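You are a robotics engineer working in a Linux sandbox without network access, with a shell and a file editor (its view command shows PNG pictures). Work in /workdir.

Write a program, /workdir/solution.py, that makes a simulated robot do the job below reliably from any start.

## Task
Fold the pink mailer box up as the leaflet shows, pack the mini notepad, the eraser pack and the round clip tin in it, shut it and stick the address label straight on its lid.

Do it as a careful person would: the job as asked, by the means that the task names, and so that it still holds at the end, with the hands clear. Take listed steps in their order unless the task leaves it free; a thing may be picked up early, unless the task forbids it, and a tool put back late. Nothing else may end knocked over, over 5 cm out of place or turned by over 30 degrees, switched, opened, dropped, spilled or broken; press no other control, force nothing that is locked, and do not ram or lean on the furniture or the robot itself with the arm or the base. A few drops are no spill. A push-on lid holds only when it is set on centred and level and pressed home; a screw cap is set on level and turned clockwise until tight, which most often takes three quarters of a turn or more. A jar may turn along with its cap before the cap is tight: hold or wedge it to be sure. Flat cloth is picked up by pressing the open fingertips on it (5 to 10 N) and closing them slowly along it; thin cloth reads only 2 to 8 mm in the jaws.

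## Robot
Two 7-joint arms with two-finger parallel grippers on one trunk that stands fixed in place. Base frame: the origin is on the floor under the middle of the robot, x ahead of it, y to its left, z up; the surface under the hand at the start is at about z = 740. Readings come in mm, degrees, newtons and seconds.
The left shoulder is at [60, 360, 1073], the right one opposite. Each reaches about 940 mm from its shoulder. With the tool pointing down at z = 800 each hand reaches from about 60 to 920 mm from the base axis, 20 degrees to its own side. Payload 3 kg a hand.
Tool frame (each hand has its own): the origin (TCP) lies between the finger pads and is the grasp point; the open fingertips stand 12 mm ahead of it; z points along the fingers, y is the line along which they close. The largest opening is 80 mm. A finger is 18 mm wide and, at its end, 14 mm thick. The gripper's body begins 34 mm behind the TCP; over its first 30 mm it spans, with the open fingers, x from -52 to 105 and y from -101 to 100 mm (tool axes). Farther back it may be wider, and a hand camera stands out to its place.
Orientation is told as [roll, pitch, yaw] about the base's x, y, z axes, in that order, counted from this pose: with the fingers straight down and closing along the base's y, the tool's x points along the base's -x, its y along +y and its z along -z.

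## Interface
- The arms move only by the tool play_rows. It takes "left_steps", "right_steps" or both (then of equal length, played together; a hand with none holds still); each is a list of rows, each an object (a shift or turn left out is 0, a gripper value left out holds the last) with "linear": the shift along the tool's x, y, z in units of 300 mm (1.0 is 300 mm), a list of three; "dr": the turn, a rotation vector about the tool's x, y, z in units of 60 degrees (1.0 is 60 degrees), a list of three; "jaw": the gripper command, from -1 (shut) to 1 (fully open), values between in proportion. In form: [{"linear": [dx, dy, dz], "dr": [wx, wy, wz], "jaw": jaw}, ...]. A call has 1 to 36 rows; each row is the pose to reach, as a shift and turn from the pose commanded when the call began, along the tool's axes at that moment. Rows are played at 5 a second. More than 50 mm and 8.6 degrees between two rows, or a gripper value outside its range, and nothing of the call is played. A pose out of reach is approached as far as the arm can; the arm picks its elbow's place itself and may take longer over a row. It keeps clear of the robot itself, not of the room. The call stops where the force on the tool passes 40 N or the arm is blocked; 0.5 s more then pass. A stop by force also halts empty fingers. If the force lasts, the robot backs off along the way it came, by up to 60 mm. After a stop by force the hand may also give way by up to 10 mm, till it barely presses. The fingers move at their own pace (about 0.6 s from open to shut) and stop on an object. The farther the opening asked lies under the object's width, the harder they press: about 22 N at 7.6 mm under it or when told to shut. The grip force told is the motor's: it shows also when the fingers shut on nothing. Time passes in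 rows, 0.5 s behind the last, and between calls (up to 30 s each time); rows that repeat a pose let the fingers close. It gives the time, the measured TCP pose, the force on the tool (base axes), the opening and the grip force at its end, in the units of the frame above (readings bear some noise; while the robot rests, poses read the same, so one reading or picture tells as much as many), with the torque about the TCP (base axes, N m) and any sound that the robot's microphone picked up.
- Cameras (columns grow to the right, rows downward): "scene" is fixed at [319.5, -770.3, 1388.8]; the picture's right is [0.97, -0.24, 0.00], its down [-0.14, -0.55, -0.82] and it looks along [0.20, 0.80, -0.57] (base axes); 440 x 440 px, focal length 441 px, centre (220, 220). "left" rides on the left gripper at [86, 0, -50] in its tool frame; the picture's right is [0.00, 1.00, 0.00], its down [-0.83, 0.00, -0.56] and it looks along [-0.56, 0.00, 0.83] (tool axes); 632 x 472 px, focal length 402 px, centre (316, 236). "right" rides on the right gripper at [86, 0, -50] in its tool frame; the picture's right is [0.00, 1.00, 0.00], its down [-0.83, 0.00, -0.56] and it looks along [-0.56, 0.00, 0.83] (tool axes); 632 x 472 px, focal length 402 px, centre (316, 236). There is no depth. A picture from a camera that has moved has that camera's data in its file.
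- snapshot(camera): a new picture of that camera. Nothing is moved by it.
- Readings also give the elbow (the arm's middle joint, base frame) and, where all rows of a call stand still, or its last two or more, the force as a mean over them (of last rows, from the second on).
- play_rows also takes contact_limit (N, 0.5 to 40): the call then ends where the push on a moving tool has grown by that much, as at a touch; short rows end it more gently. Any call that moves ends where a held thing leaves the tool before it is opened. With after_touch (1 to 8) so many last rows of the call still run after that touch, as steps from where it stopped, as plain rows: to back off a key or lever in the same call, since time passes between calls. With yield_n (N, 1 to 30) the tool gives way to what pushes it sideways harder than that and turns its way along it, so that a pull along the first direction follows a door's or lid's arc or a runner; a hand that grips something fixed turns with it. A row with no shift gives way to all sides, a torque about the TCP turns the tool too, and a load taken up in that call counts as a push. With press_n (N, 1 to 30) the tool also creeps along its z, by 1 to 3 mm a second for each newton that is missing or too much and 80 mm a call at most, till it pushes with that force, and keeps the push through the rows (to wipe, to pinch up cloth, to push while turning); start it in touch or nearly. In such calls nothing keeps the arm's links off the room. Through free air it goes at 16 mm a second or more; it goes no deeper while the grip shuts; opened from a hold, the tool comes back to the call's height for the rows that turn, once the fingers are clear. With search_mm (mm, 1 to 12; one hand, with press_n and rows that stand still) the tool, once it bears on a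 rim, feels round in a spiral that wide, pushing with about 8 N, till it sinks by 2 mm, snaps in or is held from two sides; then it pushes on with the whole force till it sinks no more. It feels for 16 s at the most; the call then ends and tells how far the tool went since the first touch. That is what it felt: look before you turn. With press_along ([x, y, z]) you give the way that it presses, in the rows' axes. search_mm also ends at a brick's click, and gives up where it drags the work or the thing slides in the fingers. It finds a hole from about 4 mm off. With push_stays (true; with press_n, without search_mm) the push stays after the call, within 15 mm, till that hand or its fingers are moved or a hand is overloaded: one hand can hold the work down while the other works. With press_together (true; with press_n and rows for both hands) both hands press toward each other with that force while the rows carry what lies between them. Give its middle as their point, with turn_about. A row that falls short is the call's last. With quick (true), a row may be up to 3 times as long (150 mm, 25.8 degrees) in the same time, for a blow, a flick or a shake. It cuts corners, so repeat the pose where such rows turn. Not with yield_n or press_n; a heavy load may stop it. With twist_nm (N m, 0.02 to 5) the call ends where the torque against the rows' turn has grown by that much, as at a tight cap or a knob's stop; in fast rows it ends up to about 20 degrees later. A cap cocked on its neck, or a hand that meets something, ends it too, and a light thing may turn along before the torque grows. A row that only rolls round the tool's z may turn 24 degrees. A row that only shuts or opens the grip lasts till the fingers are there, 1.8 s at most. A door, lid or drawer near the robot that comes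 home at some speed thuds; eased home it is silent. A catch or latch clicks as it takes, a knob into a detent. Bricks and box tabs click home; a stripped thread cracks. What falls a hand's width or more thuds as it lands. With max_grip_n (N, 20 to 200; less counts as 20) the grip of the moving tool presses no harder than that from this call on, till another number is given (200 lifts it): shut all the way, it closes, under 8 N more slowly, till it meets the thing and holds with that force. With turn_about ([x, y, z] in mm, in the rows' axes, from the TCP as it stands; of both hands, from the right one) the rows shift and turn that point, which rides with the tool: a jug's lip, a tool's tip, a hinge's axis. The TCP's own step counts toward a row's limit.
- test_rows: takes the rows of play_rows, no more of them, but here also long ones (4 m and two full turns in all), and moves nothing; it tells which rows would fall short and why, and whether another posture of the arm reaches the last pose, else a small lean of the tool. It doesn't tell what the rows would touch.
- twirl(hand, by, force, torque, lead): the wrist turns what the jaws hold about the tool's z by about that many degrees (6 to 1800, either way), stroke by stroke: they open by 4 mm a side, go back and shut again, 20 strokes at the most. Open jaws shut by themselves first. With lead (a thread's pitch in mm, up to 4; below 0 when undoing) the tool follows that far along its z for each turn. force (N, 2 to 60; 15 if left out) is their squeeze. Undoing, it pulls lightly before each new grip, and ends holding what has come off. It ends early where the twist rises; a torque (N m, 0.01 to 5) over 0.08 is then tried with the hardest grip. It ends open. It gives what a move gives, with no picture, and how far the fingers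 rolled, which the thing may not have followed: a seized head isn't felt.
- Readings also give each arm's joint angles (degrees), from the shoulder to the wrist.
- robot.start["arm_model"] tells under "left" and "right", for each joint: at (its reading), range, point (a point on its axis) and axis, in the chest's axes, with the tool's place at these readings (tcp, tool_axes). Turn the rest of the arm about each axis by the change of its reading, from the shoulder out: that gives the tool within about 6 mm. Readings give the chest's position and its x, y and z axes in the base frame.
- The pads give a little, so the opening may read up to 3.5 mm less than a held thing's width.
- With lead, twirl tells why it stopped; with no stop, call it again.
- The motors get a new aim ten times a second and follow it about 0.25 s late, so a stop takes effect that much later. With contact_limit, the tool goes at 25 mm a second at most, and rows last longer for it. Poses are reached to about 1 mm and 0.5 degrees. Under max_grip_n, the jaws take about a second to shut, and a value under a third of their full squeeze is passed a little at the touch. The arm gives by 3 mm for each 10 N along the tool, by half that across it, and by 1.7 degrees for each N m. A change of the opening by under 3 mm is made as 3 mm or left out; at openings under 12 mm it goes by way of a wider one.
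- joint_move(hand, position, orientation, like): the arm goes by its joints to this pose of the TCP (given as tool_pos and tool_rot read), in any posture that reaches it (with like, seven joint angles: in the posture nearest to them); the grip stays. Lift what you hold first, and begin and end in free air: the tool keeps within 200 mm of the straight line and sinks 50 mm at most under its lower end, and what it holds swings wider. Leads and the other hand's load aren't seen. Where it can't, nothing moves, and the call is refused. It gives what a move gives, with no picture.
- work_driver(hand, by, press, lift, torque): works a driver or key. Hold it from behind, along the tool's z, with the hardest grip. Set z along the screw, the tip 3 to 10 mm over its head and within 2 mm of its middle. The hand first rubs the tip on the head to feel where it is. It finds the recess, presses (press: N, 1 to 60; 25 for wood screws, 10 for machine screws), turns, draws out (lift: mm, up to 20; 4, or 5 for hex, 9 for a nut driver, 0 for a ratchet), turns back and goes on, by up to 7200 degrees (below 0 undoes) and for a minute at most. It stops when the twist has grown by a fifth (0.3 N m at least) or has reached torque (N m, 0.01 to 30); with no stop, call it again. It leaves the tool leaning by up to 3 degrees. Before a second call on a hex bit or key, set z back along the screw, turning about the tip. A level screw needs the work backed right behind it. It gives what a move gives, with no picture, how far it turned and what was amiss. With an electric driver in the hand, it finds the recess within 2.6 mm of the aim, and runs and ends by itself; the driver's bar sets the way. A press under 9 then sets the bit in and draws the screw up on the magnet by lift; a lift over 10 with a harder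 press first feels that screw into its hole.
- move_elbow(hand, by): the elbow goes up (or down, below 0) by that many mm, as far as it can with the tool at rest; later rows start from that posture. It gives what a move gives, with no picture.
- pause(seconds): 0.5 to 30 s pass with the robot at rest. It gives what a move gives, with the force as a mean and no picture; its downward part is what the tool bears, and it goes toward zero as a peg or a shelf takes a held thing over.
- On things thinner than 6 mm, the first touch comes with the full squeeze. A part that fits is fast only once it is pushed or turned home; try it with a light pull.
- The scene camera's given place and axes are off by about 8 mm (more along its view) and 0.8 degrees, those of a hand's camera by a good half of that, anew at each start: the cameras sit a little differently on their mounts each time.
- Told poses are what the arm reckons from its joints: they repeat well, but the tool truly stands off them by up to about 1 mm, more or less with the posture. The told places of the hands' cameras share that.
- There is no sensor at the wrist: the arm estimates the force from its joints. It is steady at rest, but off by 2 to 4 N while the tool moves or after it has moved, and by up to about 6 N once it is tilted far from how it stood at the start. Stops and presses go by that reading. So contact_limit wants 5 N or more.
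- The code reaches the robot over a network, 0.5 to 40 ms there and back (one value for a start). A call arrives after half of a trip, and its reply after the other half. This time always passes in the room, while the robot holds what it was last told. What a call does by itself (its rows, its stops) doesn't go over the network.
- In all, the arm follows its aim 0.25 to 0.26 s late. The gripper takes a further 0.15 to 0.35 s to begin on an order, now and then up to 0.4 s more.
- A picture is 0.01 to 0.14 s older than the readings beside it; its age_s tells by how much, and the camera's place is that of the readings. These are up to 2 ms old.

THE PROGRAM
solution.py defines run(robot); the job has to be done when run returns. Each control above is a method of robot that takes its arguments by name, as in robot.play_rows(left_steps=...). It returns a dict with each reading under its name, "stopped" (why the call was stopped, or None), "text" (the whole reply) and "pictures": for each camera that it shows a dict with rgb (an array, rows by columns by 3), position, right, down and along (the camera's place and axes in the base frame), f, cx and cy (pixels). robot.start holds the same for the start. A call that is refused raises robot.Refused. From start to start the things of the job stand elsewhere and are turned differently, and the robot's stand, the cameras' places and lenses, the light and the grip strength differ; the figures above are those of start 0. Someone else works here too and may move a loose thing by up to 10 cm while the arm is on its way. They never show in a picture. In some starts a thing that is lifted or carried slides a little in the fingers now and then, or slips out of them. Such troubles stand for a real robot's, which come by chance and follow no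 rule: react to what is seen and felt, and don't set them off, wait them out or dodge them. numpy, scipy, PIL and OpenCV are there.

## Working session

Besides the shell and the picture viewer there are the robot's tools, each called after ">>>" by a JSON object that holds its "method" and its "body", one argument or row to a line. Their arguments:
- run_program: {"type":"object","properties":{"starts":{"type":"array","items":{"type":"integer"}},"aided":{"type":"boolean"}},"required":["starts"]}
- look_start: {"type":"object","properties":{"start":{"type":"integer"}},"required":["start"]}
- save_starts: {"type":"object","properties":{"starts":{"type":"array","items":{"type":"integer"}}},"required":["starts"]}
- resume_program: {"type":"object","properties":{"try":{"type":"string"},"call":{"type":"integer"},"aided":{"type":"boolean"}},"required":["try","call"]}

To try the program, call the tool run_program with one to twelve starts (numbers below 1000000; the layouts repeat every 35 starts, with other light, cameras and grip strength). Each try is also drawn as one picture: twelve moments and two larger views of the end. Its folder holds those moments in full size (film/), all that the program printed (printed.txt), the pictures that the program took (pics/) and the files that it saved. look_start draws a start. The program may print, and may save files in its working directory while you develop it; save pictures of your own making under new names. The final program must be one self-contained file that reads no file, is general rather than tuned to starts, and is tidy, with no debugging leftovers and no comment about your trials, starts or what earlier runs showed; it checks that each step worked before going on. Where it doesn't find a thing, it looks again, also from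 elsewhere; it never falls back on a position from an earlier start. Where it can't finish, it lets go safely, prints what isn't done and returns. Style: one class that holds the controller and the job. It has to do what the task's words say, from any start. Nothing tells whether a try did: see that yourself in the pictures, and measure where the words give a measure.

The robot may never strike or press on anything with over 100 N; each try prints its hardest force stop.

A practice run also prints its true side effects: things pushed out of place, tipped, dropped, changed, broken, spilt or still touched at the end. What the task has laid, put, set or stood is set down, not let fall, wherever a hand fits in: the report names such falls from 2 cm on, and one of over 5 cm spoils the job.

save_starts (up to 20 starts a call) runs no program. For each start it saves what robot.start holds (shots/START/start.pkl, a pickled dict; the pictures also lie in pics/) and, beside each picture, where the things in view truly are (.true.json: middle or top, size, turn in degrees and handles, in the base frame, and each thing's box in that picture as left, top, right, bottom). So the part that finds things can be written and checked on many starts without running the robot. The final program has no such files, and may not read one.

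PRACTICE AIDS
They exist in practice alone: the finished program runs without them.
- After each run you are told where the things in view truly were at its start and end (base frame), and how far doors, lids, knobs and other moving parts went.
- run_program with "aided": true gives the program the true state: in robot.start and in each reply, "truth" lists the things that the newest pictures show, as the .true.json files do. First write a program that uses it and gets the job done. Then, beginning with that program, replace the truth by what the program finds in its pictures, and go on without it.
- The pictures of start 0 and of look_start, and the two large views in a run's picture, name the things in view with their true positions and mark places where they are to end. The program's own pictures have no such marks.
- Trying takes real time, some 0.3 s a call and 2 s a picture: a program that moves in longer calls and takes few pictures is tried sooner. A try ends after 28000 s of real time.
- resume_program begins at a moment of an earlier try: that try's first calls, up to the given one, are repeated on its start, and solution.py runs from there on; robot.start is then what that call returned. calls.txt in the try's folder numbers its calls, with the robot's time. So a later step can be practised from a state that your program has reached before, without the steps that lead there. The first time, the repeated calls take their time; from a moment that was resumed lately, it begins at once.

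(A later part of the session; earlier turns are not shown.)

```bash
cd /workdir && cat src/4job.py
```

```text
    # ------------------------------------------------------------------ handling the loose things

    def beside(self, name):
        """The place of a thing, or the nearest one at which the left arm is not stretched out."""
        offset = self.things[name][:2] - SHOULDER
        return SHOULDER + offset * min(1, 740 / np.linalg.norm(offset))

    def locate(self, name):
        """Looks for a thing from above its last known place, then from further off."""
        x, y = self.beside(name)
        hand = self.here(LEFT, BASE)
        for pose in ((x, y, max(hand[2], 110), *hand[3:], 80), (x, y, 275, 0, 0, 0, 80), *SURVEY):
            self.go(LEFT, pose, frame=BASE, hold=1)
            found = self.find_thing(name, [self.snap(LEFT)])
            if found is not None:
                self.things[name] = found
                return
        raise Unfinished(f"the {name} is not to be seen")

    def plan_grasp(self, name, turned, offset, lean):
        """The frame in which the left hand takes a thing, and its lean there, which is larger for far things."""
        x, y, heading = self.things[name]
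        yaws = np.arange(-120, 61, 15) if name == "tin" else wrap(heading + turned + 30, 180) - 30 + np.array([0, 180, -180])
        frames = np.array([(x, y, yaw) for yaw in yaws])
        inward = within(frames, SHOULDER) / self.reach(LEFT, (x, y))
        needed = lack(780, self.reach(LEFT, (x, y))) / 4
        hand = [(-31 - offset, 31 - offset, -102, 102), (-110 - offset, 54, -25, 25)]
        cost = self.crowding(frames, hand, 10) + lack(yaws, -160) + lack(80, yaws) + needed * (1 + inward[:, 0])
        for other in self.things.keys() - {name}:
            cost += lack(distance_to([(-9 - offset, 9, -54, 54)], within(frames, self.things[other][:2])), 45)
        best = np.argmin(cost + 0.02 * abs(yaws - self.aim[LEFT][3]))
        lean = max(lean, min(needed / max(-inward[best, 0], 0.3), 20))
        return frames[best], (0, -lean, np.clip(2 * needed * inward[best, 1], -5, 5))

    def pick_up(self, name, turned=0, offset=0, lean=0):
        """Takes a thing off the table with the left hand; returns the frame and attitude in which it did so."""
        def reach_to(*heights, **options):
            self.go(LEFT, *[(-offset, 0, height, *hand) for height in heights], frame=frame, **options)

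        for _ in range(4):
            self.locate(name)
            frame, hand = self.plan_grasp(name, turned, offset, lean)
            reach_to(110, 50, jaw=80, hold=1)
            found = self.find_thing(name, [self.snap(LEFT)])
            if found is not None and np.linalg.norm(found[:2] - frame[:2]) < 15:
                self.things[name] = found
                frame, hand = self.plan_grasp(name, turned, offset, lean)
                reach_to(30, 9, step=12)
                reach_to(9, jaw=0, hold=5)
                reach_to(45, step=15)
                if self.sense(LEFT, "width") > 30:
                    return frame, hand
            reach_to(110, jaw=80)
        raise Stuck(f"the {name} does not stay in the fingers")

    def carry(self, name, *poses, **options):
        """Moves the left hand with a thing in it, and keeps track of where the thing was last held."""
        try:
            for pose in poses:
                self.go(LEFT, pose, carrying=True, **options)
                if self.sense(LEFT, "width") < 30:
                    raise Stuck(f"the {name} slipped out of the fingers")
        finally:
            self.things[name][:2] = self.aim[LEFT][:2]

    def approach(self, name):
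        """The points that lead from beside the box to above a thing, clear of the upright lid."""
        x, y = within(self.box, self.beside(name))
        if self.folds["back"] < 45:
            return [(x, y, 140)]
        return [(-20, 300, 140), (x, max(y, 300), 140), (x, y, 140)] if y > 120 else [LOOK[:3], (x, y, 275)]

    def level(self, points):
        """Poses at these points of the box frame with the hand turned straight ahead."""
        return [(*point, -wrap(self.box[2])) for point in points]

    def set_aside(self, name, spot):
        self.let_go()
        self.elbows_up()
        self.go(LEFT, *self.level(self.approach(name)))
        frame, hand = self.pick_up(name)
        width, frame[:2] = self.sense(LEFT, "width"), spot
        self.carry(name, (0, 0, 45, *hand), frame=frame, step=30)
        self.carry(name, (0, 0, 9.5, *hand), frame=frame, step=8, hold=1)
        self.go(LEFT, (0, 0, 9.5, *hand, width + 16), frame=frame, hold=3)
        self.go(LEFT, (0, 0, 140), frame=frame)
        self.go(LEFT, *self.level(self.approach(name)[::-1]))
        self.measure()

    def pack(self, name):
        """Lowers a thing into the box until the hand is just over the walls, and lets go there."""
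        x, y, turned, offset, lean = PACKING[name]
        x, clear = x - offset, min(x - offset, -12)
        self.elbows_up()
        self.go(LEFT, *self.approach(name))
        lean = -self.pick_up(name, turned, offset, lean)[1][1]
        width, hand = self.sense(LEFT, "width"), self.here(LEFT)[3:]
        way = [(*point[:2], point[2] if point[2] > 140 else 50, *hand) for point in self.approach(name)[::-1]]
        self.carry(name, *way, (-20, 270, max(way[-1][2], 95), 0, -lean, 0), (clear, y, 95, 0, -lean, 0), step=30)
        low = (x, y, 27.5 + 0.4 * lean, 0, -lean, 0)
        self.carry(name, (min(x, 0), y, 50, 0, -lean, 0), (x, y, low[2] + 6, 0, -lean, 0), step=15)
        self.go(LEFT, low, step=3, hold=1)
        self.go(LEFT, (*low, width + 11), hold=3)
        self.go(LEFT, (clear, y, 60, 0, -lean, 0), (clear, y, 110, 0, -lean, 0), step=25)
        self.go(LEFT, (-20, 200, 140, 0, 0, 0, 80))
        self.measure()

    # ------------------------------------------------------------------ front and back wall

    def fold_front_wall(self):
        """The wall overhangs the table's edge: the hand further from it takes it as with a fork and turns it up."""
        def fork(angle, lean, radius, gap, rise=0.0, out=0.0):
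            x, z = (-56.5, 2 + rise) + radius * unit(180 - angle) + 1.5 * unit(90 - angle) \
                - gap / 2 * unit(lean) + out * unit(90 + lean)
            return x, -30, z, -90, -lean, 0

        self.elbows_up()
        side, angle = RIGHT if self.box[1] > 4.5 * self.box[2] else LEFT, self.folds["front"]
        self.park(-side)
        if angle < 12:
            self.go(side, fork(0, 30, 6, 70, out=130), fork(0, 30, 6, 70, out=50), jaw=70)
            self.go(side, fork(0, 30, 6, 70, 3), step=15, hold=1)
            self.go(side, fork(0, 30, 6, 56, 3), jaw=56, step=3, hold=2)
            self.go(side, fork(0, 30, 6, 56, -6), step=3, hold=1)
            self.go(side, fork(0, 30, 6, 56, -6), jaw=52.5, hold=2)
            self.go(side, *[fork(angle, 30 - angle, 6, 56, -6) for angle in np.linspace(3, 60, 20)], hold=5)
            self.go(side, *[fork(angle, 30 - angle, 6, 56, -1) for angle in range(54, 29, -6)], fork(30, 0, 6, 56, 4))
            self.go(side, fork(30, 0, 6, 66, 4), jaw=80, hold=2)
            self.go(side, fork(30, 0, 6, 66, 4, out=100))
            self.measure({"front": (23, 80)})
            return
        lean = min(35, 90 - angle)
        gap = max(42 * cos(lean + angle) + 3 * sin(lean + angle) - 5, 3) + 10
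        self.go(side, fork(angle, lean, 27, gap, out=130), fork(angle, lean, 27, gap, out=50), jaw=gap + 15)
        self.go(side, fork(angle, lean, 27, gap), step=15, hold=1)
        self.go(side, fork(90 - lean, lean, 27, 3, -1), jaw=0, step=3, hold=3)
        self.go(side, *[fork(angle, 90 - angle, 27, 3, -2) for angle in np.linspace(90 - lean, 122, 12)], hold=22)
        self.go(side, *[fork(angle, 90 - angle, 27, 3) for angle in np.linspace(115, 85, 6)])
        self.go(side, fork(85, 5, 27, 3), jaw=50, hold=3)
        self.go(side, fork(85, 5, 27, 3, out=100))
        self.measure({"front": (68, 100)})

    def touch_table(self, side, pose):
        """Lowers the hand at a pose until a finger is on the table; returns by how much it stands over the pose."""
        if self.here(side)[2] > pose[2] + 9:
            self.go(side, pose + (0, 0, 8, 0, 0, 0), step=15)
        if "as much as was asked" not in self.go(side, pose - (0, 0, 3, 0, 0, 0), step=1.2, contact_limit=5):
            self.go(side, pose - (0, 0, 6, 0, 0, 0), step=1.2, contact_limit=5)
        return self.here(side)[2] - pose[2]

    def press_edge(self, side, pose, direction):
        """From a pose just over the table, moves on until the finger presses against an edge of the blank."""
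        ahead = np.r_[direction, 0, 0, 0]
        self.go(side, pose, hold=1)
        self.go(side, pose + 16 * ahead, step=1.2, contact_limit=5)
        for _ in range(4):
            gone = (self.here(side) - pose) @ ahead
            self.go(side, pose + gone * ahead, hold=2, press_n=7, push=direction)
            if (self.here(side) - pose) @ ahead < gone + 3:
                return
        raise Stuck("the finger does not meet the edge of the blank")

    def raise_lid(self):
        """Presses a finger against the far edge of the blank and lifts lid and back wall by friction."""
        def push(x, z, twist, roll=0, across=0.0, **options):
            self.go(RIGHT, (x, 10 - across, z, twist, 0, roll), press_n=7, push=(-1, 0, 0), **options)
            return self.here(RIGHT)[[0, 2]]

        self.let_go()
        self.elbows_up()
        self.move({LEFT: [(-15, 30, 170, 0, 5, 0, 66)], RIGHT: [(315, 10, 170, -3, 0, 0, 48)]})
        self.hold_down(LEFT, (-15, 30, 4, 0, 5, 0), 22)
        self.go(RIGHT, (315, 10, 60, -3))
        z = self.touch_table(RIGHT, np.array((315, 10, 1, -3, 0, 0))) + 1.2
        self.press_edge(RIGHT, np.array((315, 10, z, -3, 0, 0)), (-1, 0, 0))
        x, z = self.here(RIGHT)[[0, 2]]
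        x, z = push(x - 1.7, z + 27.5, -3, step=2.5)
        x, z = push(x, z - 38 * sin(12), -3, 12, 0.6, swing=2.5)
        x, z = push(x, z, 3, 12, 0.6, swing=2)
        x, z = push(x - 3.8, z + 21.5, 3, 12, step=4)
        arc = [(x, z) - 239 * unit(12) + (239 + np.interp(angle, (14, 36), (0, 2.5))) * unit(angle)
               for angle in (16, 20, 25, 30, 36, 43, 50, 57, 64, 70)]
        self.go(RIGHT, *[(x, 10, z, 3, 0, 12) for x, z in arc], step=12, hold=12)
        self.go(RIGHT, *[(68.4 + 250 * cos(angle), 10, 245 * sin(angle) - 12, 3, 0, 12) for angle in (60, 50, 40)],
                (310, 10, 160), step=20)
        self.measure({"back": (24, 90)})

    def fold_back_wall(self):
        """Takes the raised lid over the top, and presses the back wall's crease so that it stays upright."""
        def behind(angle, radius, lean):
            x, z = (56.4, 1.5) + radius * unit(angle) + 1.5 * unit(angle - 90)
            return touching((x, 25, z), (9, 0), 0, lean, 10)

        self.let_go((0, 0, 130))
        self.hold_left_wall()
        start = min(self.folds["back"], 100)
        if start < 60:
            x, z = (56.4, 0) + 241 * unit(start)
            self.go(RIGHT, (x + 40, 40, 275, 0, 0, 12), (x + 35, 40, max(z - 27, 10), 0, 0, 12), jaw=0)
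        else:
            self.go(RIGHT, (0, 120, 290, 0, 0, 12), (150 + 241 * cos(start), 40, 290, 0, 0, 12), jaw=0)
        self.go(RIGHT, *[(66.4 + 241 * cos(angle), 40, max(241 * sin(angle) - 25, 10), 0, 0, 12)
                         for angle in np.linspace(start - 3, 100, 11)], step=15)
        self.go(RIGHT, behind(110, 215, 0), behind(120, 215, 0), behind(130, 200, 5), behind(128, 150, 22),
                behind(126, 90, 22), behind(124, 60, 22), step=15)
        self.go(RIGHT, behind(135, 60, 22), behind(146, 60, 22), step=3)
        self.go(RIGHT, behind(146, 60, 22), hold=22, press_n=29, push=(-sin(152), 0, cos(152)))
        self.go(RIGHT, behind(140, 60, 22), behind(125, 62, 22), behind(105, 64, 30), behind(90, 70, 32),
                behind(70, 80, 32), (150, 30, 200, 0, 10, 10), (150, 30, 290, 0, 0, 10), step=20)
        self.go(RIGHT, (0, 150, 290))
        self.measure({"back": (88, 110), "lid": (2, 30), "left back ear": (-18, 10), "right back ear": (-18, 10)})

    def hold_left_wall(self):
        self.elbows_up()
        if not self.holder:
            self.go(LEFT, (0, 195, 170, -90, 0, 18, 66))
            self.hold_down(LEFT, (0, 195, 5.5, -90, 0, 18))

    def crease_front_wall(self):
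        """Presses the front wall's crease so that the wall stays upright."""
        def before(angle):
            x, z = (-65.5, 3.5) + 60 * unit(180 - angle) + 1.5 * unit(270 - angle)
            return x, 25, z, 0, -10, 12

        self.hold_left_wall()
        self.go(RIGHT, (-70, 40, 250, 0, 0, 12), (-115, 30, 120, 0, -5, 12), (-120, 25, 50, 0, -10, 12), jaw=0)
        self.go(RIGHT, *map(before, np.linspace(60, 128, 9)), step=8)
        self.go(RIGHT, before(137), before(146), step=3)
        self.go(RIGHT, before(146), hold=22, press_n=29, push=(sin(163), 0, cos(163)))
        self.go(RIGHT, *map(before, np.linspace(140, 75, 6)), (-110, 25, 130, 0, -10, 12), step=20)
        self.let_go((0, 0, 140))
        self.measure({"front": (88, 110), "left front ear": (-18, 10), "right front ear": (-18, 10)})

    # ------------------------------------------------------------------ ears and side walls

    def hold_for(self, side):
        """Sets the elbows for work on one side of the box, while the other hand holds it down."""
        if not self.holder:
            self.set_swivel(-side, ELBOW_OUT)
        self.set_swivel(side, ELBOW_IN)
        if self.holder:
            return
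        if self.folds[HAND[-side] + " wall"] < 45:
            self.go(-side, (-10, 200, 150, 0, 0, 0, 76), (-12, 100, 130))
            self.hold_down(-side, (-12, 100, 4))
        else:
            self.hold_ridge(-side)

    def hold_ridge(self, side):
        self.go(side, (-20, 200, 150, 0, 0, 0, 80), (-12, 118, 130))
        self.hold_down(side, (-12, 118, 27))

    @staticmethod
    def ear_pose(end, angle, sag):
        """The pose in which a corner of the inner finger touches the outer face of an ear at this angle."""
        table = EAR_PATHS[end]
        *hand, height, out, wall = (np.interp(angle, table[:, 0], column) for column in table.T[1:])
        wall, way = 90 - (90 - wall) * sag, 1 if end == "back" else -1
        up, inward = np.array([way * cos(wall), 0, sin(wall)]), np.array([-way * sin(wall), 0, cos(wall)])
        along, normal = (0, cos(angle), 0) + sin(angle) * inward, (0, sin(angle), 0) - cos(angle) * inward
        point = (56.4 * way, 90, 1.5) + height * up + out * along + 1.5 * normal
        corners = np.array(rectangle(-9, 9, -54, -40)) @ tool_axes(*hand)[:, :2].T
        weights = np.exp(-corners @ normal / 1.5)
        corner = weights @ corners / weights.sum()
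        return np.r_[point - corner + normal * (corner @ normal - (corners @ normal).min()), hand]

    def fold_ear(self, side, end):
        self.hold_for(side)
        top, sag = (155, 1.0) if self.folds[HAND[-side] + " wall"] < 45 else (150, 0.25)

        def ear(angle, *shift):
            return self.ear_pose(end, angle, sag) + np.r_[shift or (0, 0, 0), 0, 0, 0]

        if end == "front":
            self.go(side, (-30, 230, 150, 0, 0, 5), ear(-40, 0, 0, 100), ear(-40), jaw=80)
        else:
            self.go(side, (60, 225, 150, -110, 5, 20), jaw=80)
            self.go(side, ear(-36, 12, 60, 50), ear(-36, 6, 25, 5), ear(-36), step=25)
        self.go(side, *map(ear, (-10, 10, 30, 45, 60, 75, 90, 105, 120)), step=8, swing=6)
        self.go(side, ear(130), ear(140), ear(top), step=3, hold=18)
        self.go(side, ear(130), ear(110), ear(85), ear(70, 0, 10, 0), ear(70, -10, 45, 80), step=20)
        self.measure({end: (self.folds[end], 100), f"{HAND[side]} {end} ear": (85, 115)})

    def straighten_walls(self, side):
        """Nudges back and front wall upright again, which folding the ears has pulled outward."""
        x = max(90 + 69 * cos(self.folds["back"]) + 173 * cos(self.folds["back"] + self.folds["lid"]), 130)
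        self.go(side, (140, 200, 275, 0, 0, 15), (x, 50, 255, 0, 10, 15), (x - 5, 50, 215, 0, 10, 15), jaw=0)
        self.go(side, (47, 50, 215, 0, 10, 15), step=12, hold=2)
        self.go(side, (90, 50, 220, 0, 10, 15), (90, 50, 270, 0, 10, 15), (-100, 100, 270, 0, 0, 15),
                (-100, 70, 50, 0, 0, 15))
        self.go(side, (-65.5, 70, 50, 0, 0, 15), step=4, hold=2)
        self.go(side, (-90, 70, 60, 0, 0, 15), (-80, 200, 120, 0, 0, 15))

    @staticmethod
    def on_flap(wall, bend, length, roll=0, shift=(0, 0)):
        """The pose with the inner finger's tip on the outer face of a side flap, which is bent at its ridge."""
        y, z = (93.2, 1.5) + 69.1 * unit(wall) + 6.8 * unit(wall + min(bend / 2, 12)) \
            + length * unit(wall + bend) - 1.5 * unit(wall + bend + 90) + shift
        return touching((-10, y, z), (0, -45), 0, 0, roll)

    def lift_flap(self, side, start):
        """Presses a finger against the outer edge of a side flap and bends the flap up by friction."""
        self.go(side, self.on_flap(0, start, 67, -1, (12, 100)), self.on_flap(0, start, 67, -1, (12, 60)), jaw=62)
        error = np.zeros(2)
        if start < 15:
            pose = self.on_flap(0, 0, 77, -1)
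            pose[2] += self.touch_table(side, pose) + 1.3
            self.press_edge(side, pose, (0, -1, 0))
            error = (self.here(side) - self.on_flap(0, 0, 67, -1))[1:3]
        else:
            self.go(side, self.on_flap(0, start, 67, 0, (12, -10)), step=15)
        for stages in ([(4, 0, -0.3), (8, 0, -0.3), (14, 0, -0.3), (20, 1, 0), (27, 2.5, 0), (36, 4, 0), (45, 4, 1)],
                       [(55, 4, 4), (68, 3, 8), (78, 2, 14)]):
            poses = [self.on_flap(0, bend, 67 - squeeze, 0, error - (0, max(sink, 10) if start >= 15 else sink))
                     for bend, squeeze, sink in stages if bend > start]
            if poses:
                self.go(side, *poses, step=3)

    def fold_side_wall(self, side):
        """Rolls the side flap up, over the ears and down inside the box, and latches it."""
        name = HAND[side]
        wall, bend = self.folds[name + " wall"], self.folds[name + " ridge"] + self.folds[name + " inner wall"]
        self.hold_for(side)
        if wall < 30:
            self.straighten_walls(side)
            self.lift_flap(side, min(bend, 75))
            poses = [self.on_flap(angle, 81, length, roll) for angle, length, roll in
                     ((0, 45, 8), (12, 41, 14), (25, 40, 17), (45, 40, 18), (65, 40, 18), (80, 41, 18), (90, 42, 18))]
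        else:
            angles = np.linspace(wall - 15, 88, 6)
            if bend < 75:
                poses = [self.on_flap(angle, min(bend, 81), 42, 18) for angle in angles]
            else:
                poses = [touching((-10, *((95, 1.5) + 62 * unit(angle))), (0, 31), 0, 0, 28) for angle in angles]
            self.go(side, (-10, 200, 170), poses[0] + (0, 10, 50, 0, 0, 0), jaw=62)
        self.go(side, *poses, step=6, swing=3)
        if wall < 30 or bend < 75:
            self.go(side, (-10, 76, 62, 0, 0, 14, 48), step=3, hold=2)
        else:
            self.go(side, (-10, 74, 55, 0, 0, 20, 50), (-10, 76, 39, 0, 0, 17, 44), step=3, hold=2)
        if self.here(-side)[2] < 15:
            self.let_go((-3, 0, 12), (-3, 80, 16), (-10, 100, 120))
        else:
            self.let_go((-3, 0, 55), (-10, 100, 100))
        self.go(side, (-10, 74, min(self.here(side)[2], 52), 0, 0, 5, 44), (-10, 74, 31), step=3)
        self.go(side, (-10, 81, 31, 0, 0, 0, 30), step=3, hold=2)
        self.go(side, (-10, 87, 31, 0, 0, 0, 18), step=3, hold=2)
        self.go(side, (-10, 89.8, 31, 0, 0, 0, 0), step=3, hold=7)
        for opening in (8.7, 8.3, 9.1, 8.0, 8.7, 9.4) if self.sense(side, "width") > 6.5 else ():
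            self.press_ridge_home(side, opening)
            if self.clicks:
                self.press_ridge_home(side, 13)
                break
        self.go(side, (-10, 89.8, 31, 0, 0, 0, 24), hold=4)
        self.go(side, (-10, 84, 31, 0, 0, 0, 40), hold=4)
        self.go(side, (-10, 84, 130), (-20, 200, 170))
        walls = {"front": (88, 95), "back": (88, 95)}
        if self.clicks:
            self.folds.update({f"{name} {part}": 90.0 for part in ("wall", "ridge", "inner wall", "front ear", "back ear")})
            self.measure(walls)
        else:
            self.measure({f"{name} wall": (90, 93), f"{name} ridge": (70, 90), f"{name} inner wall": (90, 120), **walls})

    def press_ridge_home(self, side, opening):
        """Guides the double wall between the fingers, without clamping it, and presses its tabs into their slots."""
        if self.sense(side, "width") < opening + 3 < 15:
            self.go(side, (-10, 89.8, 31, 0, 0, 0, 14), hold=5)
        self.go(side, (-10, 89.8, 31, 0, 0, 0, opening), hold=6)
        for z in (21, 18, 16, 14.5):
            if self.sense(side, "wrist_force")[2] < 27:
                self.go(side, (-10, 89.8, z), step=2, hold=2)
        self.go(side, (-10, 89.8, 31), step=3)

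    # ------------------------------------------------------------------ shutting the box

    @staticmethod
    def sideways(x, y, z, opening=80):
        """The hand reaching in from its side; x is the inner face of the finger nearer to the robot."""
        return x + opening / 2, y, z, 90, 0, 75, opening

    @staticmethod
    def upright(x, z, opening=80, y=10):
        """The hand pointing down astride the lid; x is the inner face of the finger nearer to the robot."""
        return x + opening / 2, y, z, -90, 0, 0, opening

    def pinch_wing(self, side):
        """Folds a wing of the upright lid forward and pinches it against the lid."""
        hand = self.sideways
        self.go(side, (-15, 290, 170), (80, 290, 190), hand(80, 220, 150), hand(80, 175, 125))
        self.go(side, hand(78, 128, 120), step=15)
        self.go(side, hand(54, 126, 120), hand(36, 118, 118), hand(26, 104, 116), hand(22, 85, 112), hand(24, 68, 108),
                hand(28, 54, 106), step=6)
        self.go(side, hand(32, 52, 106, 60), hand(38, 52, 106, 35), hand(44, 52, 106, 20), step=4, hold=2)
        self.go(side, hand(48, 52, 106, 8), step=2, hold=18)

    def release_wing(self, side):
        hand = self.sideways
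        self.go(side, hand(39, 52, 106, 30), hand(26, 56, 106, 56), hand(20, 85, 108, 68), hand(14, 125, 110), step=10)

    def press_ridge(self, side):
        self.go(side, self.sideways(-36, 115, 100, 60), self.sideways(-36, 88, 92, 60), step=15)
        self.hold_down(side, self.sideways(-36, 88, 82, 60), 22)

    def fold_lid_flaps(self):
        """Creases both wings and the tuck flap, one hand steadying the box or the lid for the other."""
        hand = self.upright
        self.elbows_up()
        self.hold_ridge(RIGHT)
        self.pinch_wing(LEFT)
        self.release_wing(LEFT)
        self.let_go((-3, -10, 63), (-3, 172, 123))
        self.press_ridge(LEFT)
        self.pinch_wing(RIGHT)
        self.let_go((0, 12, 28), (6, 112, 58))
        self.go(LEFT, (60, 220, 270, 0, 0, 10), hand(74, 270, y=100), hand(74, 260))
        self.go(LEFT, hand(72, 226), step=15)
        self.go(LEFT, hand(50, 224), hand(30, 214), hand(18, 200), hand(14, 182), step=5)
        self.go(LEFT, hand(12, 170), hand(6, 158), step=4)
        self.go(LEFT, hand(6, 158, 50), hold=12)
        self.go(LEFT, hand(-5, 170), hand(-5, 275), step=15)
        self.release_wing(RIGHT)
        self.go(RIGHT, self.sideways(14, 220, 150), (0, 260, 250, 0, 0, 10))
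        self.measure({"lid": (0, 30), "left wing": (100, 130), "right wing": (100, 130), "tuck": (65, 110)})

    def shut_lid(self):
        """Brings the lid down with the tuck flap caged between the fingers, and presses it home."""
        def hand(x, z, opening=80, y=-30):
            return self.upright(x, z, opening, y)

        def cage(lid):
            crease = (57, 70.5) + 109.5 * unit(90 + lid)
            x, z = crease + 40 * unit(204 + lid) + 1.5 * unit(114 + lid)
            return hand(x, z, min(80, crease[0] + ((crease[1] - z) * sin(lid) + 1.5) / cos(lid) - x))

        self.elbows_up()
        self.go(RIGHT, (0, 260, 250, 0, 0, 10), self.sideways(-36, 220, 140, 60))
        self.press_ridge(RIGHT)
        self.go(LEFT, hand(-4, 275, y=100), hand(-4, 260), hand(6, 225, 60))
        self.go(LEFT, hand(8, 185, 60), hand(10, 168, 56), cage(8), step=6, hold=2)
        self.go(LEFT, *map(cage, (15, 22, 30, 37, 44, 50, 56, 60, 64)), step=4)
        self.go(LEFT, hand(-70, 90), hand(-84, 86), hand(-92, 78), step=3)
        self.go(LEFT, hand(-92, 72), step=2, hold=10)
        self.go(LEFT, hand(-92, 140), step=10)
        self.let_go((0, 12, 28), (6, 112, 58))
        self.go(RIGHT, (0, 260, 250, 0, 0, 10))
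        self.measure({"lid": (90, 90), "tuck": (90, 90)})

    # ------------------------------------------------------------------ the label

    def stick_label(self):
        """Pinches the label's free end, peels it off the feeder and lays it on the lid from its far end."""
        def pinch(x, y, z, tilt=45):
            return x, y, z, *attitude(tool_axes(yaw, -tilt, 0) @ turn((0, 1, 0), swing), yaw)

        self.elbows_up()
        self.go(LEFT, (40, 260, 220, -90, 0, 30))
        self.go(RIGHT, (-60, 0, 200), frame=self.label, jaw=80, hold=1)
        found = self.find_label([self.snap(RIGHT)])
        self.label = self.label if found is None else found
        for yaw, swing in ((-90, 41), (-90, 51), (90, 45))[int(self.label[2] > 15):]:
            if self.can_reach(RIGHT, [pinch(-68, 0, 170), pinch(-58, 0, 78), pinch(-28, 0, 78)], self.label):
                break
        self.go(RIGHT, pinch(-68, 0, 170), pinch(-63, 0, 125), frame=self.label, jaw=24)
        self.go(RIGHT, pinch(-58, 0, 81), frame=self.label, step=8)
        self.go(RIGHT, pinch(-48, 0, 78), pinch(-28, 0, 78), frame=self.label, step=6, hold=1)
        self.go(RIGHT, pinch(-28, 0, 82), frame=self.label, jaw=0, step=2, hold=5)
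        self.go(RIGHT, pinch(-20, 0, 95), pinch(-8, 0, 123), frame=self.label, step=4)
        self.go(RIGHT, pinch(-3, 0, 175), frame=self.label, step=8)
        self.go(RIGHT, pinch(-13, 20, 185), step=25)
        self.go(RIGHT, pinch(-13, 20, 135), step=15, hold=2)
        self.go(RIGHT, pinch(-13, 20, 114), pinch(-19, 20, 104), pinch(-24, 20, 94), pinch(-26.5, 20, 86), step=3)
        self.go(RIGHT, pinch(-26, 20, 84, 30), pinch(-25, 20, 81.5, 15), pinch(-23.5, 20, 79, 2), swing=3)

        # The far finger holds the label down while the near one, opening, peels itself off the glue.
        self.go(RIGHT, self.here(RIGHT), hold=6, press_n=8, push=(0, 0, -1))
        pose = self.here(RIGHT)
        self.go(RIGHT, *[(*pose, opening) for opening in range(4, 57, 4)], hold=2, press_n=8, push=(0, 0, -1))
        self.rise(RIGHT, 150)
        self.measure()
        self.pat_label()
        self.measure()

    def pat_label(self):
        """Presses the label down all over, from its middle outward."""
        self.go(RIGHT, (0, 20, 150), (0, 20, 85), jaw=4)
        for opening in (4, 34):
            self.go(RIGHT, (0, 20, 78, 0, 0, 0, opening), hold=3)
            for x in (0, 16, 32, -16, -32):
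                self.go(RIGHT, (x, 20, 77), *[(x, 20, z + 0.035 * x) for z in (74, 71, 68, 65, 64.5, 64.5, 64.5, 77)])
        self.rise(RIGHT, 150)
```

```bash
cd /workdir && cat dev/f.sh; tail -n 45 runs/086_start3/log.txt | cut -c1-220
```

```text
#!/bin/bash
# f.sh run step sedrange dropregex [width]
sed -n "/== step $2 /,/== end $2 /p" /workdir/runs/$1/log.txt | sed -E 's/ ('"$4"')=[-0-9]+//g; s/ s-?[0-9]+ j-?[0-9]+//g; s/-0\b([^.])/0\1/g; s/([0-9])\.0\b/\1/g; s/ 0 0 0\]/]/; s/ (not|era|tin)\[[^]]*\]//g; s/\((left|right) hand\): the//; s/force on the tool changed by as much as was asked/touch/' | cut -d' ' -f3- | sed -n "$3" | cut -c1-${5:-170}
704 #328 set_swivel:369 l[-25 185 275 -60 -5.0 9.0] F[1.0 -1.0 1.0] w79.8 g0 s21 j-113 f=91 b=89 l=3 lfe=88 rbe=90 rw=90 rr=89 riw=91 box[542 -45 2.0]
708 #331 set_swivel:395 l[-25 185 275 -60 -5.1 9.0] F[1.0 -0 1.0] w79.8 g0 s62 j-104 f=91 b=89 l=3 lfe=88 rbe=90 rw=90 rr=89 riw=91 box[542 -45 2.0]
711 #332 straighten_walls:1196 l[124 49 215 -0 10.3 15.0] F[2.0 -0 1.0] w0.0 g29 s61 j-75 f=91 b=89 l=3 rbe=90 rw=90 rr=89 riw=91 box[542 -45 2.0]
714 #333 straighten_walls:1197 l[47 50 215 0.3 9.9 15.2] F[1.0 1.0 3.0] w0.0 g28 s61 j-82 f=91 b=91 l=7 rbe=90 rw=90 rr=89 riw=91 box[542 -45 2.0]
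717 #334 straighten_walls:1198 l[-100 71 49 -0.3 0 14.8] F[2.0 -0 1.0] w0.0 g28 s65 j-74 f=91 b=91 lbe=86 lfe=88 rbe=90 rw=90 rr=89 riw=91 box[542 -45 2.0]
720 #335 straighten_walls:1200 l[-66 71 49 -0.3 -0 14.8] F[-1.0 -0 -0] w0.0 g29 s66 j-73 f=91 lbe=86 lfe=88 rbe=90 rw=90 rr=89 riw=91 box[542 -45 2.0]
721 #336 straighten_walls:1201 l[-80 200 121 -0.4 0 14.9] F[2.0 -1.0 -0] w0.0 g29 s64 j-88 f=91 b=91 lfe=88 rbe=90 rw=90 rr=89 riw=91 box[542 -45 2.0]
723 #337 lift_flap:1212 l[-8.4 294 61 -0.4 -0 -1.1] F[1.0 0 1.0] w62.3 g0 s72 j-77 f=91 b=91 l=4 rbe=90 rw=90 rr=89 riw=90 box[542 -45 2.0]
724 #338 touch_table:1055 l[-8.2 292 8.7 -0.3 -0.3 -1.1] F[1.0 -1.0 1.0] w62.3 g0 s71 j-70 f=91 b=91 l=4 rbe=90 rw=90 rr=89 riw=90 box[542 -45 2.0]
727 #339 touch_table:1056 l[-8.8 292 0.8 -0.4 -0.3 -1.0] F[1.0 -0 1.0] w62.3 g0 s71 j-69 f=91 b=91 l=4 rbe=90 rw=90 rr=89 riw=90 box[542 -45 2.0] row 9 (left hand): the force on the tool changed by as much as was asked
728 #340 press_edge:1063 l[-9.9 291 2.2 0 0 -1.2] F[2.0 -0 1.0] w62.3 g0 s71 j-70 f=91 b=91 l=4 rbe=90 rw=90 rr=89 riw=90 box[542 -45 2.0]
730 #341 press_edge:1064 l[-9.7 283 2.5 0 0 -1.2] F[2.0 1.0 0] w62.2 g0 s71 j-69 f=91 b=91 rbe=90 rw=90 rr=89 riw=90 box[542 -45 2.0] row 11 (left hand): the force on the tool changed by as much as was asked
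732 #342 press_edge:1067 l[-9.8 283 2.4 -0 -0 -1.1] F[1.0 6.0 2.0] w61.5 g0 s70 j-69 f=91 b=91 rbe=90 rw=90 rr=89 riw=90 box[542 -45 2.0]
736 #343 lift_flap:1226 l[-9.7 262 49 0 0 0.4] F[-0 7.0 7.0] w61.2 g0 s69 j-75 f=91 b=91 lr=12 liw=34 rbe=90 rw=90 rr=89 riw=90 box[542 -45 2.0]
739 #344 lift_flap:1226 l[-9.6 227 55 0 0 0.6] F[1.0 2.0 5.0] w62.0 g0 s69 j-76 f=91 b=91 lr=9 liw=72 rbe=90 rw=90 rr=89 riw=90 box[542 -45 2.0]
746 #345 fold_side_wall:1245 l[-10.1 91 72 0 0.3 18.4] F[0 -0 4.0] w62.3 g0 s61 j-73 lbe=89 lfe=89 lw=84 lr=10 liw=82 rbe=90 rw=90 rr=89 riw=90 box[542 -45 2.0]
748 #346 fold_side_wall:1247 l[-10.2 76 62 0 -0 14.0] F[2.0 -1.0 3.0] w48.3 g0 s63 j-72 lbe=90 lfe=90 lw=90 lr=10 liw=94 rbe=90 rw=90 rr=89 riw=90 box[542 -45 2.0]
750 #347 let_go:344 r[-22 214 117 -0 -0 0.4] F[-1.0 -0 0] w79.5 g0 s-31 j71 f=91 b=91 l=4 lbe=90 lfe=90 lw=89 lr=9 liw=96 box[542 -46 2.0]
754 #348 fold_side_wall:1254 l[-9.8 74 31 0 -0 -0.4] F[1.0 -1.0 3.0] w44.4 g0 s69 j-71 f=91 b=91 l=4 lbe=90 lfe=90 lw=90 lr=8 liw=134 box[545 -50 3.0]
755 #349 fold_side_wall:1255 l[-9.5 81 31 0 -0 -0.3] F[2.0 -1.0 1.0] w29.5 g4 s68 j-71 f=91 b=91 l=4 lbe=90 lfe=90 lw=90 lr=11 liw=140 box[544 -46 2.0]
760 #352 fold_side_wall:1256 l[-10.2 87 31 0 0 -0] F[1.0 -1.0 1.0] w17.9 g1 s69 j-72 f=91 b=91 l=4 lbe=90 lfe=90 lw=90 lr=38 liw=128 box[544 -45 2.0]
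760 #352 fold_side_wall:1256 l[-10.2 87 31 0 0 -0] F[1.0 -1.0 1.0] w17.9 g1 s69 j-72 f=91 b=91 l=4 lbe=90 lfe=90 lw=90 lr=38 liw=128 box[544 -45 2.0] row 1 (left hand): the held thing left the tool
760 #352 fold_side_wall:1256 l[-10.2 87 31 0 0 -0] F[1.0 -1.0 1.0] w17.9 g1 s69 j-72 f=91 b=91 l=4 lbe=90 lfe=90 lw=90 lr=38 liw=128 box[544 -45 2.0] row 4 (left hand): the held thing left the tool row 1 (left hand): the
762 #353 fold_side_wall:1257 l[-10.0 90 31 0 0 -0] F[-0 0 1.0] w8.5 g37 s69 j-72 f=91 b=91 l=4 lbe=90 lfe=90 lw=90 lr=57 liw=122 box[544 -47 2.0]t1
764 #354 press_ridge_home:1637 l[-9.8 89 31 0 0 -0] F[-8.0 3.0 22] w8.7 g37 s69 j-71 f=91 b=91 l=4 lbe=90 lfe=90 lw=90 lr=58 liw=121 box[544 -47 2.0]
765 #355 press_ridge_home:1637 l[-9.7 89 31 0 -0 -0] F[-9.0 4.0 29] w8.7 g37 s68 j-71 f=91 b=91 l=4 lbe=90 lfe=90 lw=90 lr=59 liw=120 box[544 -47 2.0]
768 #356 press_ridge_home:1639 l[-9.5 89 31 0 0 -0] F[1.0 -1.0 2.0] w13.2 g2 s68 j-71 f=91 b=91 l=4 lbe=90 lfe=90 lw=90 lr=50 liw=123 box[544 -45 2.0]
769 #357 press_ridge_home:1641 l[-5.9 89 28 -0.3 -0.9 0] F[0 -0 7.0] w9.0 g23 s67 j-70 f=91 b=91 l=4 lbe=90 lfe=90 lw=90 lr=65 liw=115 box[547 -47 2.0] row 3 (left hand): the force on the tool passed its limit at 50 N (t
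771 #359 back_off:1490 l[-5.7 90 29 -0.3 -0.8 0] F[1.0 1.0 4.0] w28.8 g1 s67 j-70 f=91 b=91 l=4 lbe=90 lfe=90 lw=89 lr=57 liw=110 box[547 -47 2.0]
773 #360 back_off:1491 l[-6.5 91 274 -0.3 -0.9 -0] F[0 1.0 0] w29.4 g2 s67 j-96 f=91 b=91 l=3 lbe=89 lfe=89 lw=86 lr=38 liw=99 rr=89 box[475 14.0 -30]t60
776 #361 park:330 l[32 375 273 -47 0 0.4] F[1.0 -1.0 -1.0] w29.5 g3 s49 j-100 f=91 b=91 l=3 lbe=89 lfe=89 lw=85 lr=37 liw=97 riw=91 box[504 353 -75]t62
777 #362 back_off:1490 r[-22 215 117 -0 -0 0.3] F[-1.0 -1.0 1.0] w79.5 g0 s-31 j71 f=91 b=91 l=3 lbe=89 lfe=89 lw=85 lr=37 liw=97 riw=91 box[505 353 -75]t62
778 #363 back_off:1491 r[-23 215 275 -0 -0.3 0.3] F[-0 1.0 1.0] w79.5 g0 s-35 j107 f=91 b=91 l=3 lbe=89 lfe=89 lw=85 lr=37 liw=97 riw=91 box[505 353 -76]t62
780 #364 park:330 r[7.7 290 275 -43 0.3 0] F[-1.0 -1.0 1.0] w79.5 g0 s-47 j100 f=91 b=91 l=3 lbe=89 lfe=89 lw=85 lr=37 liw=96 riw=91 box[505 353 -76]t62
782 #365 measure:1456 l[-25 184 275 -60 -4.6 8.9] F[1.0 -1.0 2.0] w79.9 g0 s52 j-104 r[-26 185 275 -60 -5.1 8.9] F[-0 -0 2.0] w79.5 g0 s-52 j105 f=91 l=4 lfe=89 lw=52 liw=75 rbe=90 rw=90 rr=89 riw=91 box[545 269 -83]t90 
782 fit 0.14 [576 115 -11.9] | true f=91 b=90 l=4 lbe=87 lfe=89 lw=52 lr=33 liw=75 rbe=90 rw=90 rr=89 riw=91 box[545 269 -83]t90 | err [31 -154 71]
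786 #368 measure:1456 l[5.2 226 345 -60 -5.1 9.0] F[1.0 -0 2.0] w79.9 g0 s50 j-111 r[5.5 225 345 -60 -5.1 8.9] F[-1.0 -1.0 1.0] w79.5 g0 s-56 j110 f=91 b=90 l=4 lbe=87 lfe=89 lw=52 liw=75 rw=90 rr=89 box[545 269 -83]t90
786 fit 0.12 [577 121 -13.8] | true f=91 b=90 l=4 lbe=87 lfe=89 lw=52 lr=33 liw=75 rbe=90 rw=90 rr=89 riw=91 box[545 269 -83]t90 | err [32 -148 69]
790 #371 measure:1456 l[-95 265 345 -60 -5.2 9.0] F[1.0 -1.0 1.0] w79.9 g0 s56 j-127 r[-95 265 346 -60 -4.9 9.1] F[1.0 -0 2.0] w79.5 g0 s-63 j123 f=91 b=90 l=4 lfe=89 lw=52 liw=75 rw=90 rr=89 riw=91 box[545 269 -83]t90
790 fit 0.10 [577 120 -13.8] | true f=91 b=90 l=4 lbe=87 lfe=89 lw=52 lr=33 liw=75 rbe=90 rfe=90 rw=90 rr=89 riw=91 box[545 269 -83]t90 | err [32 -149 69]
790 == end 11 f=91 b=90 l=4 lbe=87 lfe=89 lw=52 lr=33 liw=75 rbe=90 rfe=90 rw=90 rr=89 riw=91 box[545 269 -83]t90
794 #375 back_off:1490 l[-95 265 345 -60 -5.2 8.9] F[1.0 -2.0 2.0] w79.9 g0 s56 j-127 f=91 b=90 l=4 lfe=89 lw=52 liw=75 rfe=90 rw=90 rr=89 box[545 269 -83]t90
796 #376 park:330 l[31 374 274 -47 0 0.4] F[1.0 1.0 2.0] w79.9 g0 s46 j-100 f=91 b=90 l=4 lbe=87 lfe=89 lw=52 lr=33 liw=75 rfe=90 rw=90 rr=89 box[545 269 -83]t90
797 #377 back_off:1490 r[-95 265 346 -60 -4.9 9.0] F[-1.0 -1.0 0] w79.5 g0 s-64 j123 f=91 b=90 l=4 lbe=87 lfe=89 lw=52 lr=33 liw=75 rfe=90 rw=90 rr=89 box[545 269 -83]t90
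798 #378 park:330 r[6.9 290 275 -43 0 -0] F[-2.0 -1.0 -0] w79.5 g0 s-47 j100 f=91 b=90 lbe=87 lfe=89 lw=52 lr=33 liw=75 rfe=90 rw=90 rr=89 box[545 269 -83]t90
```

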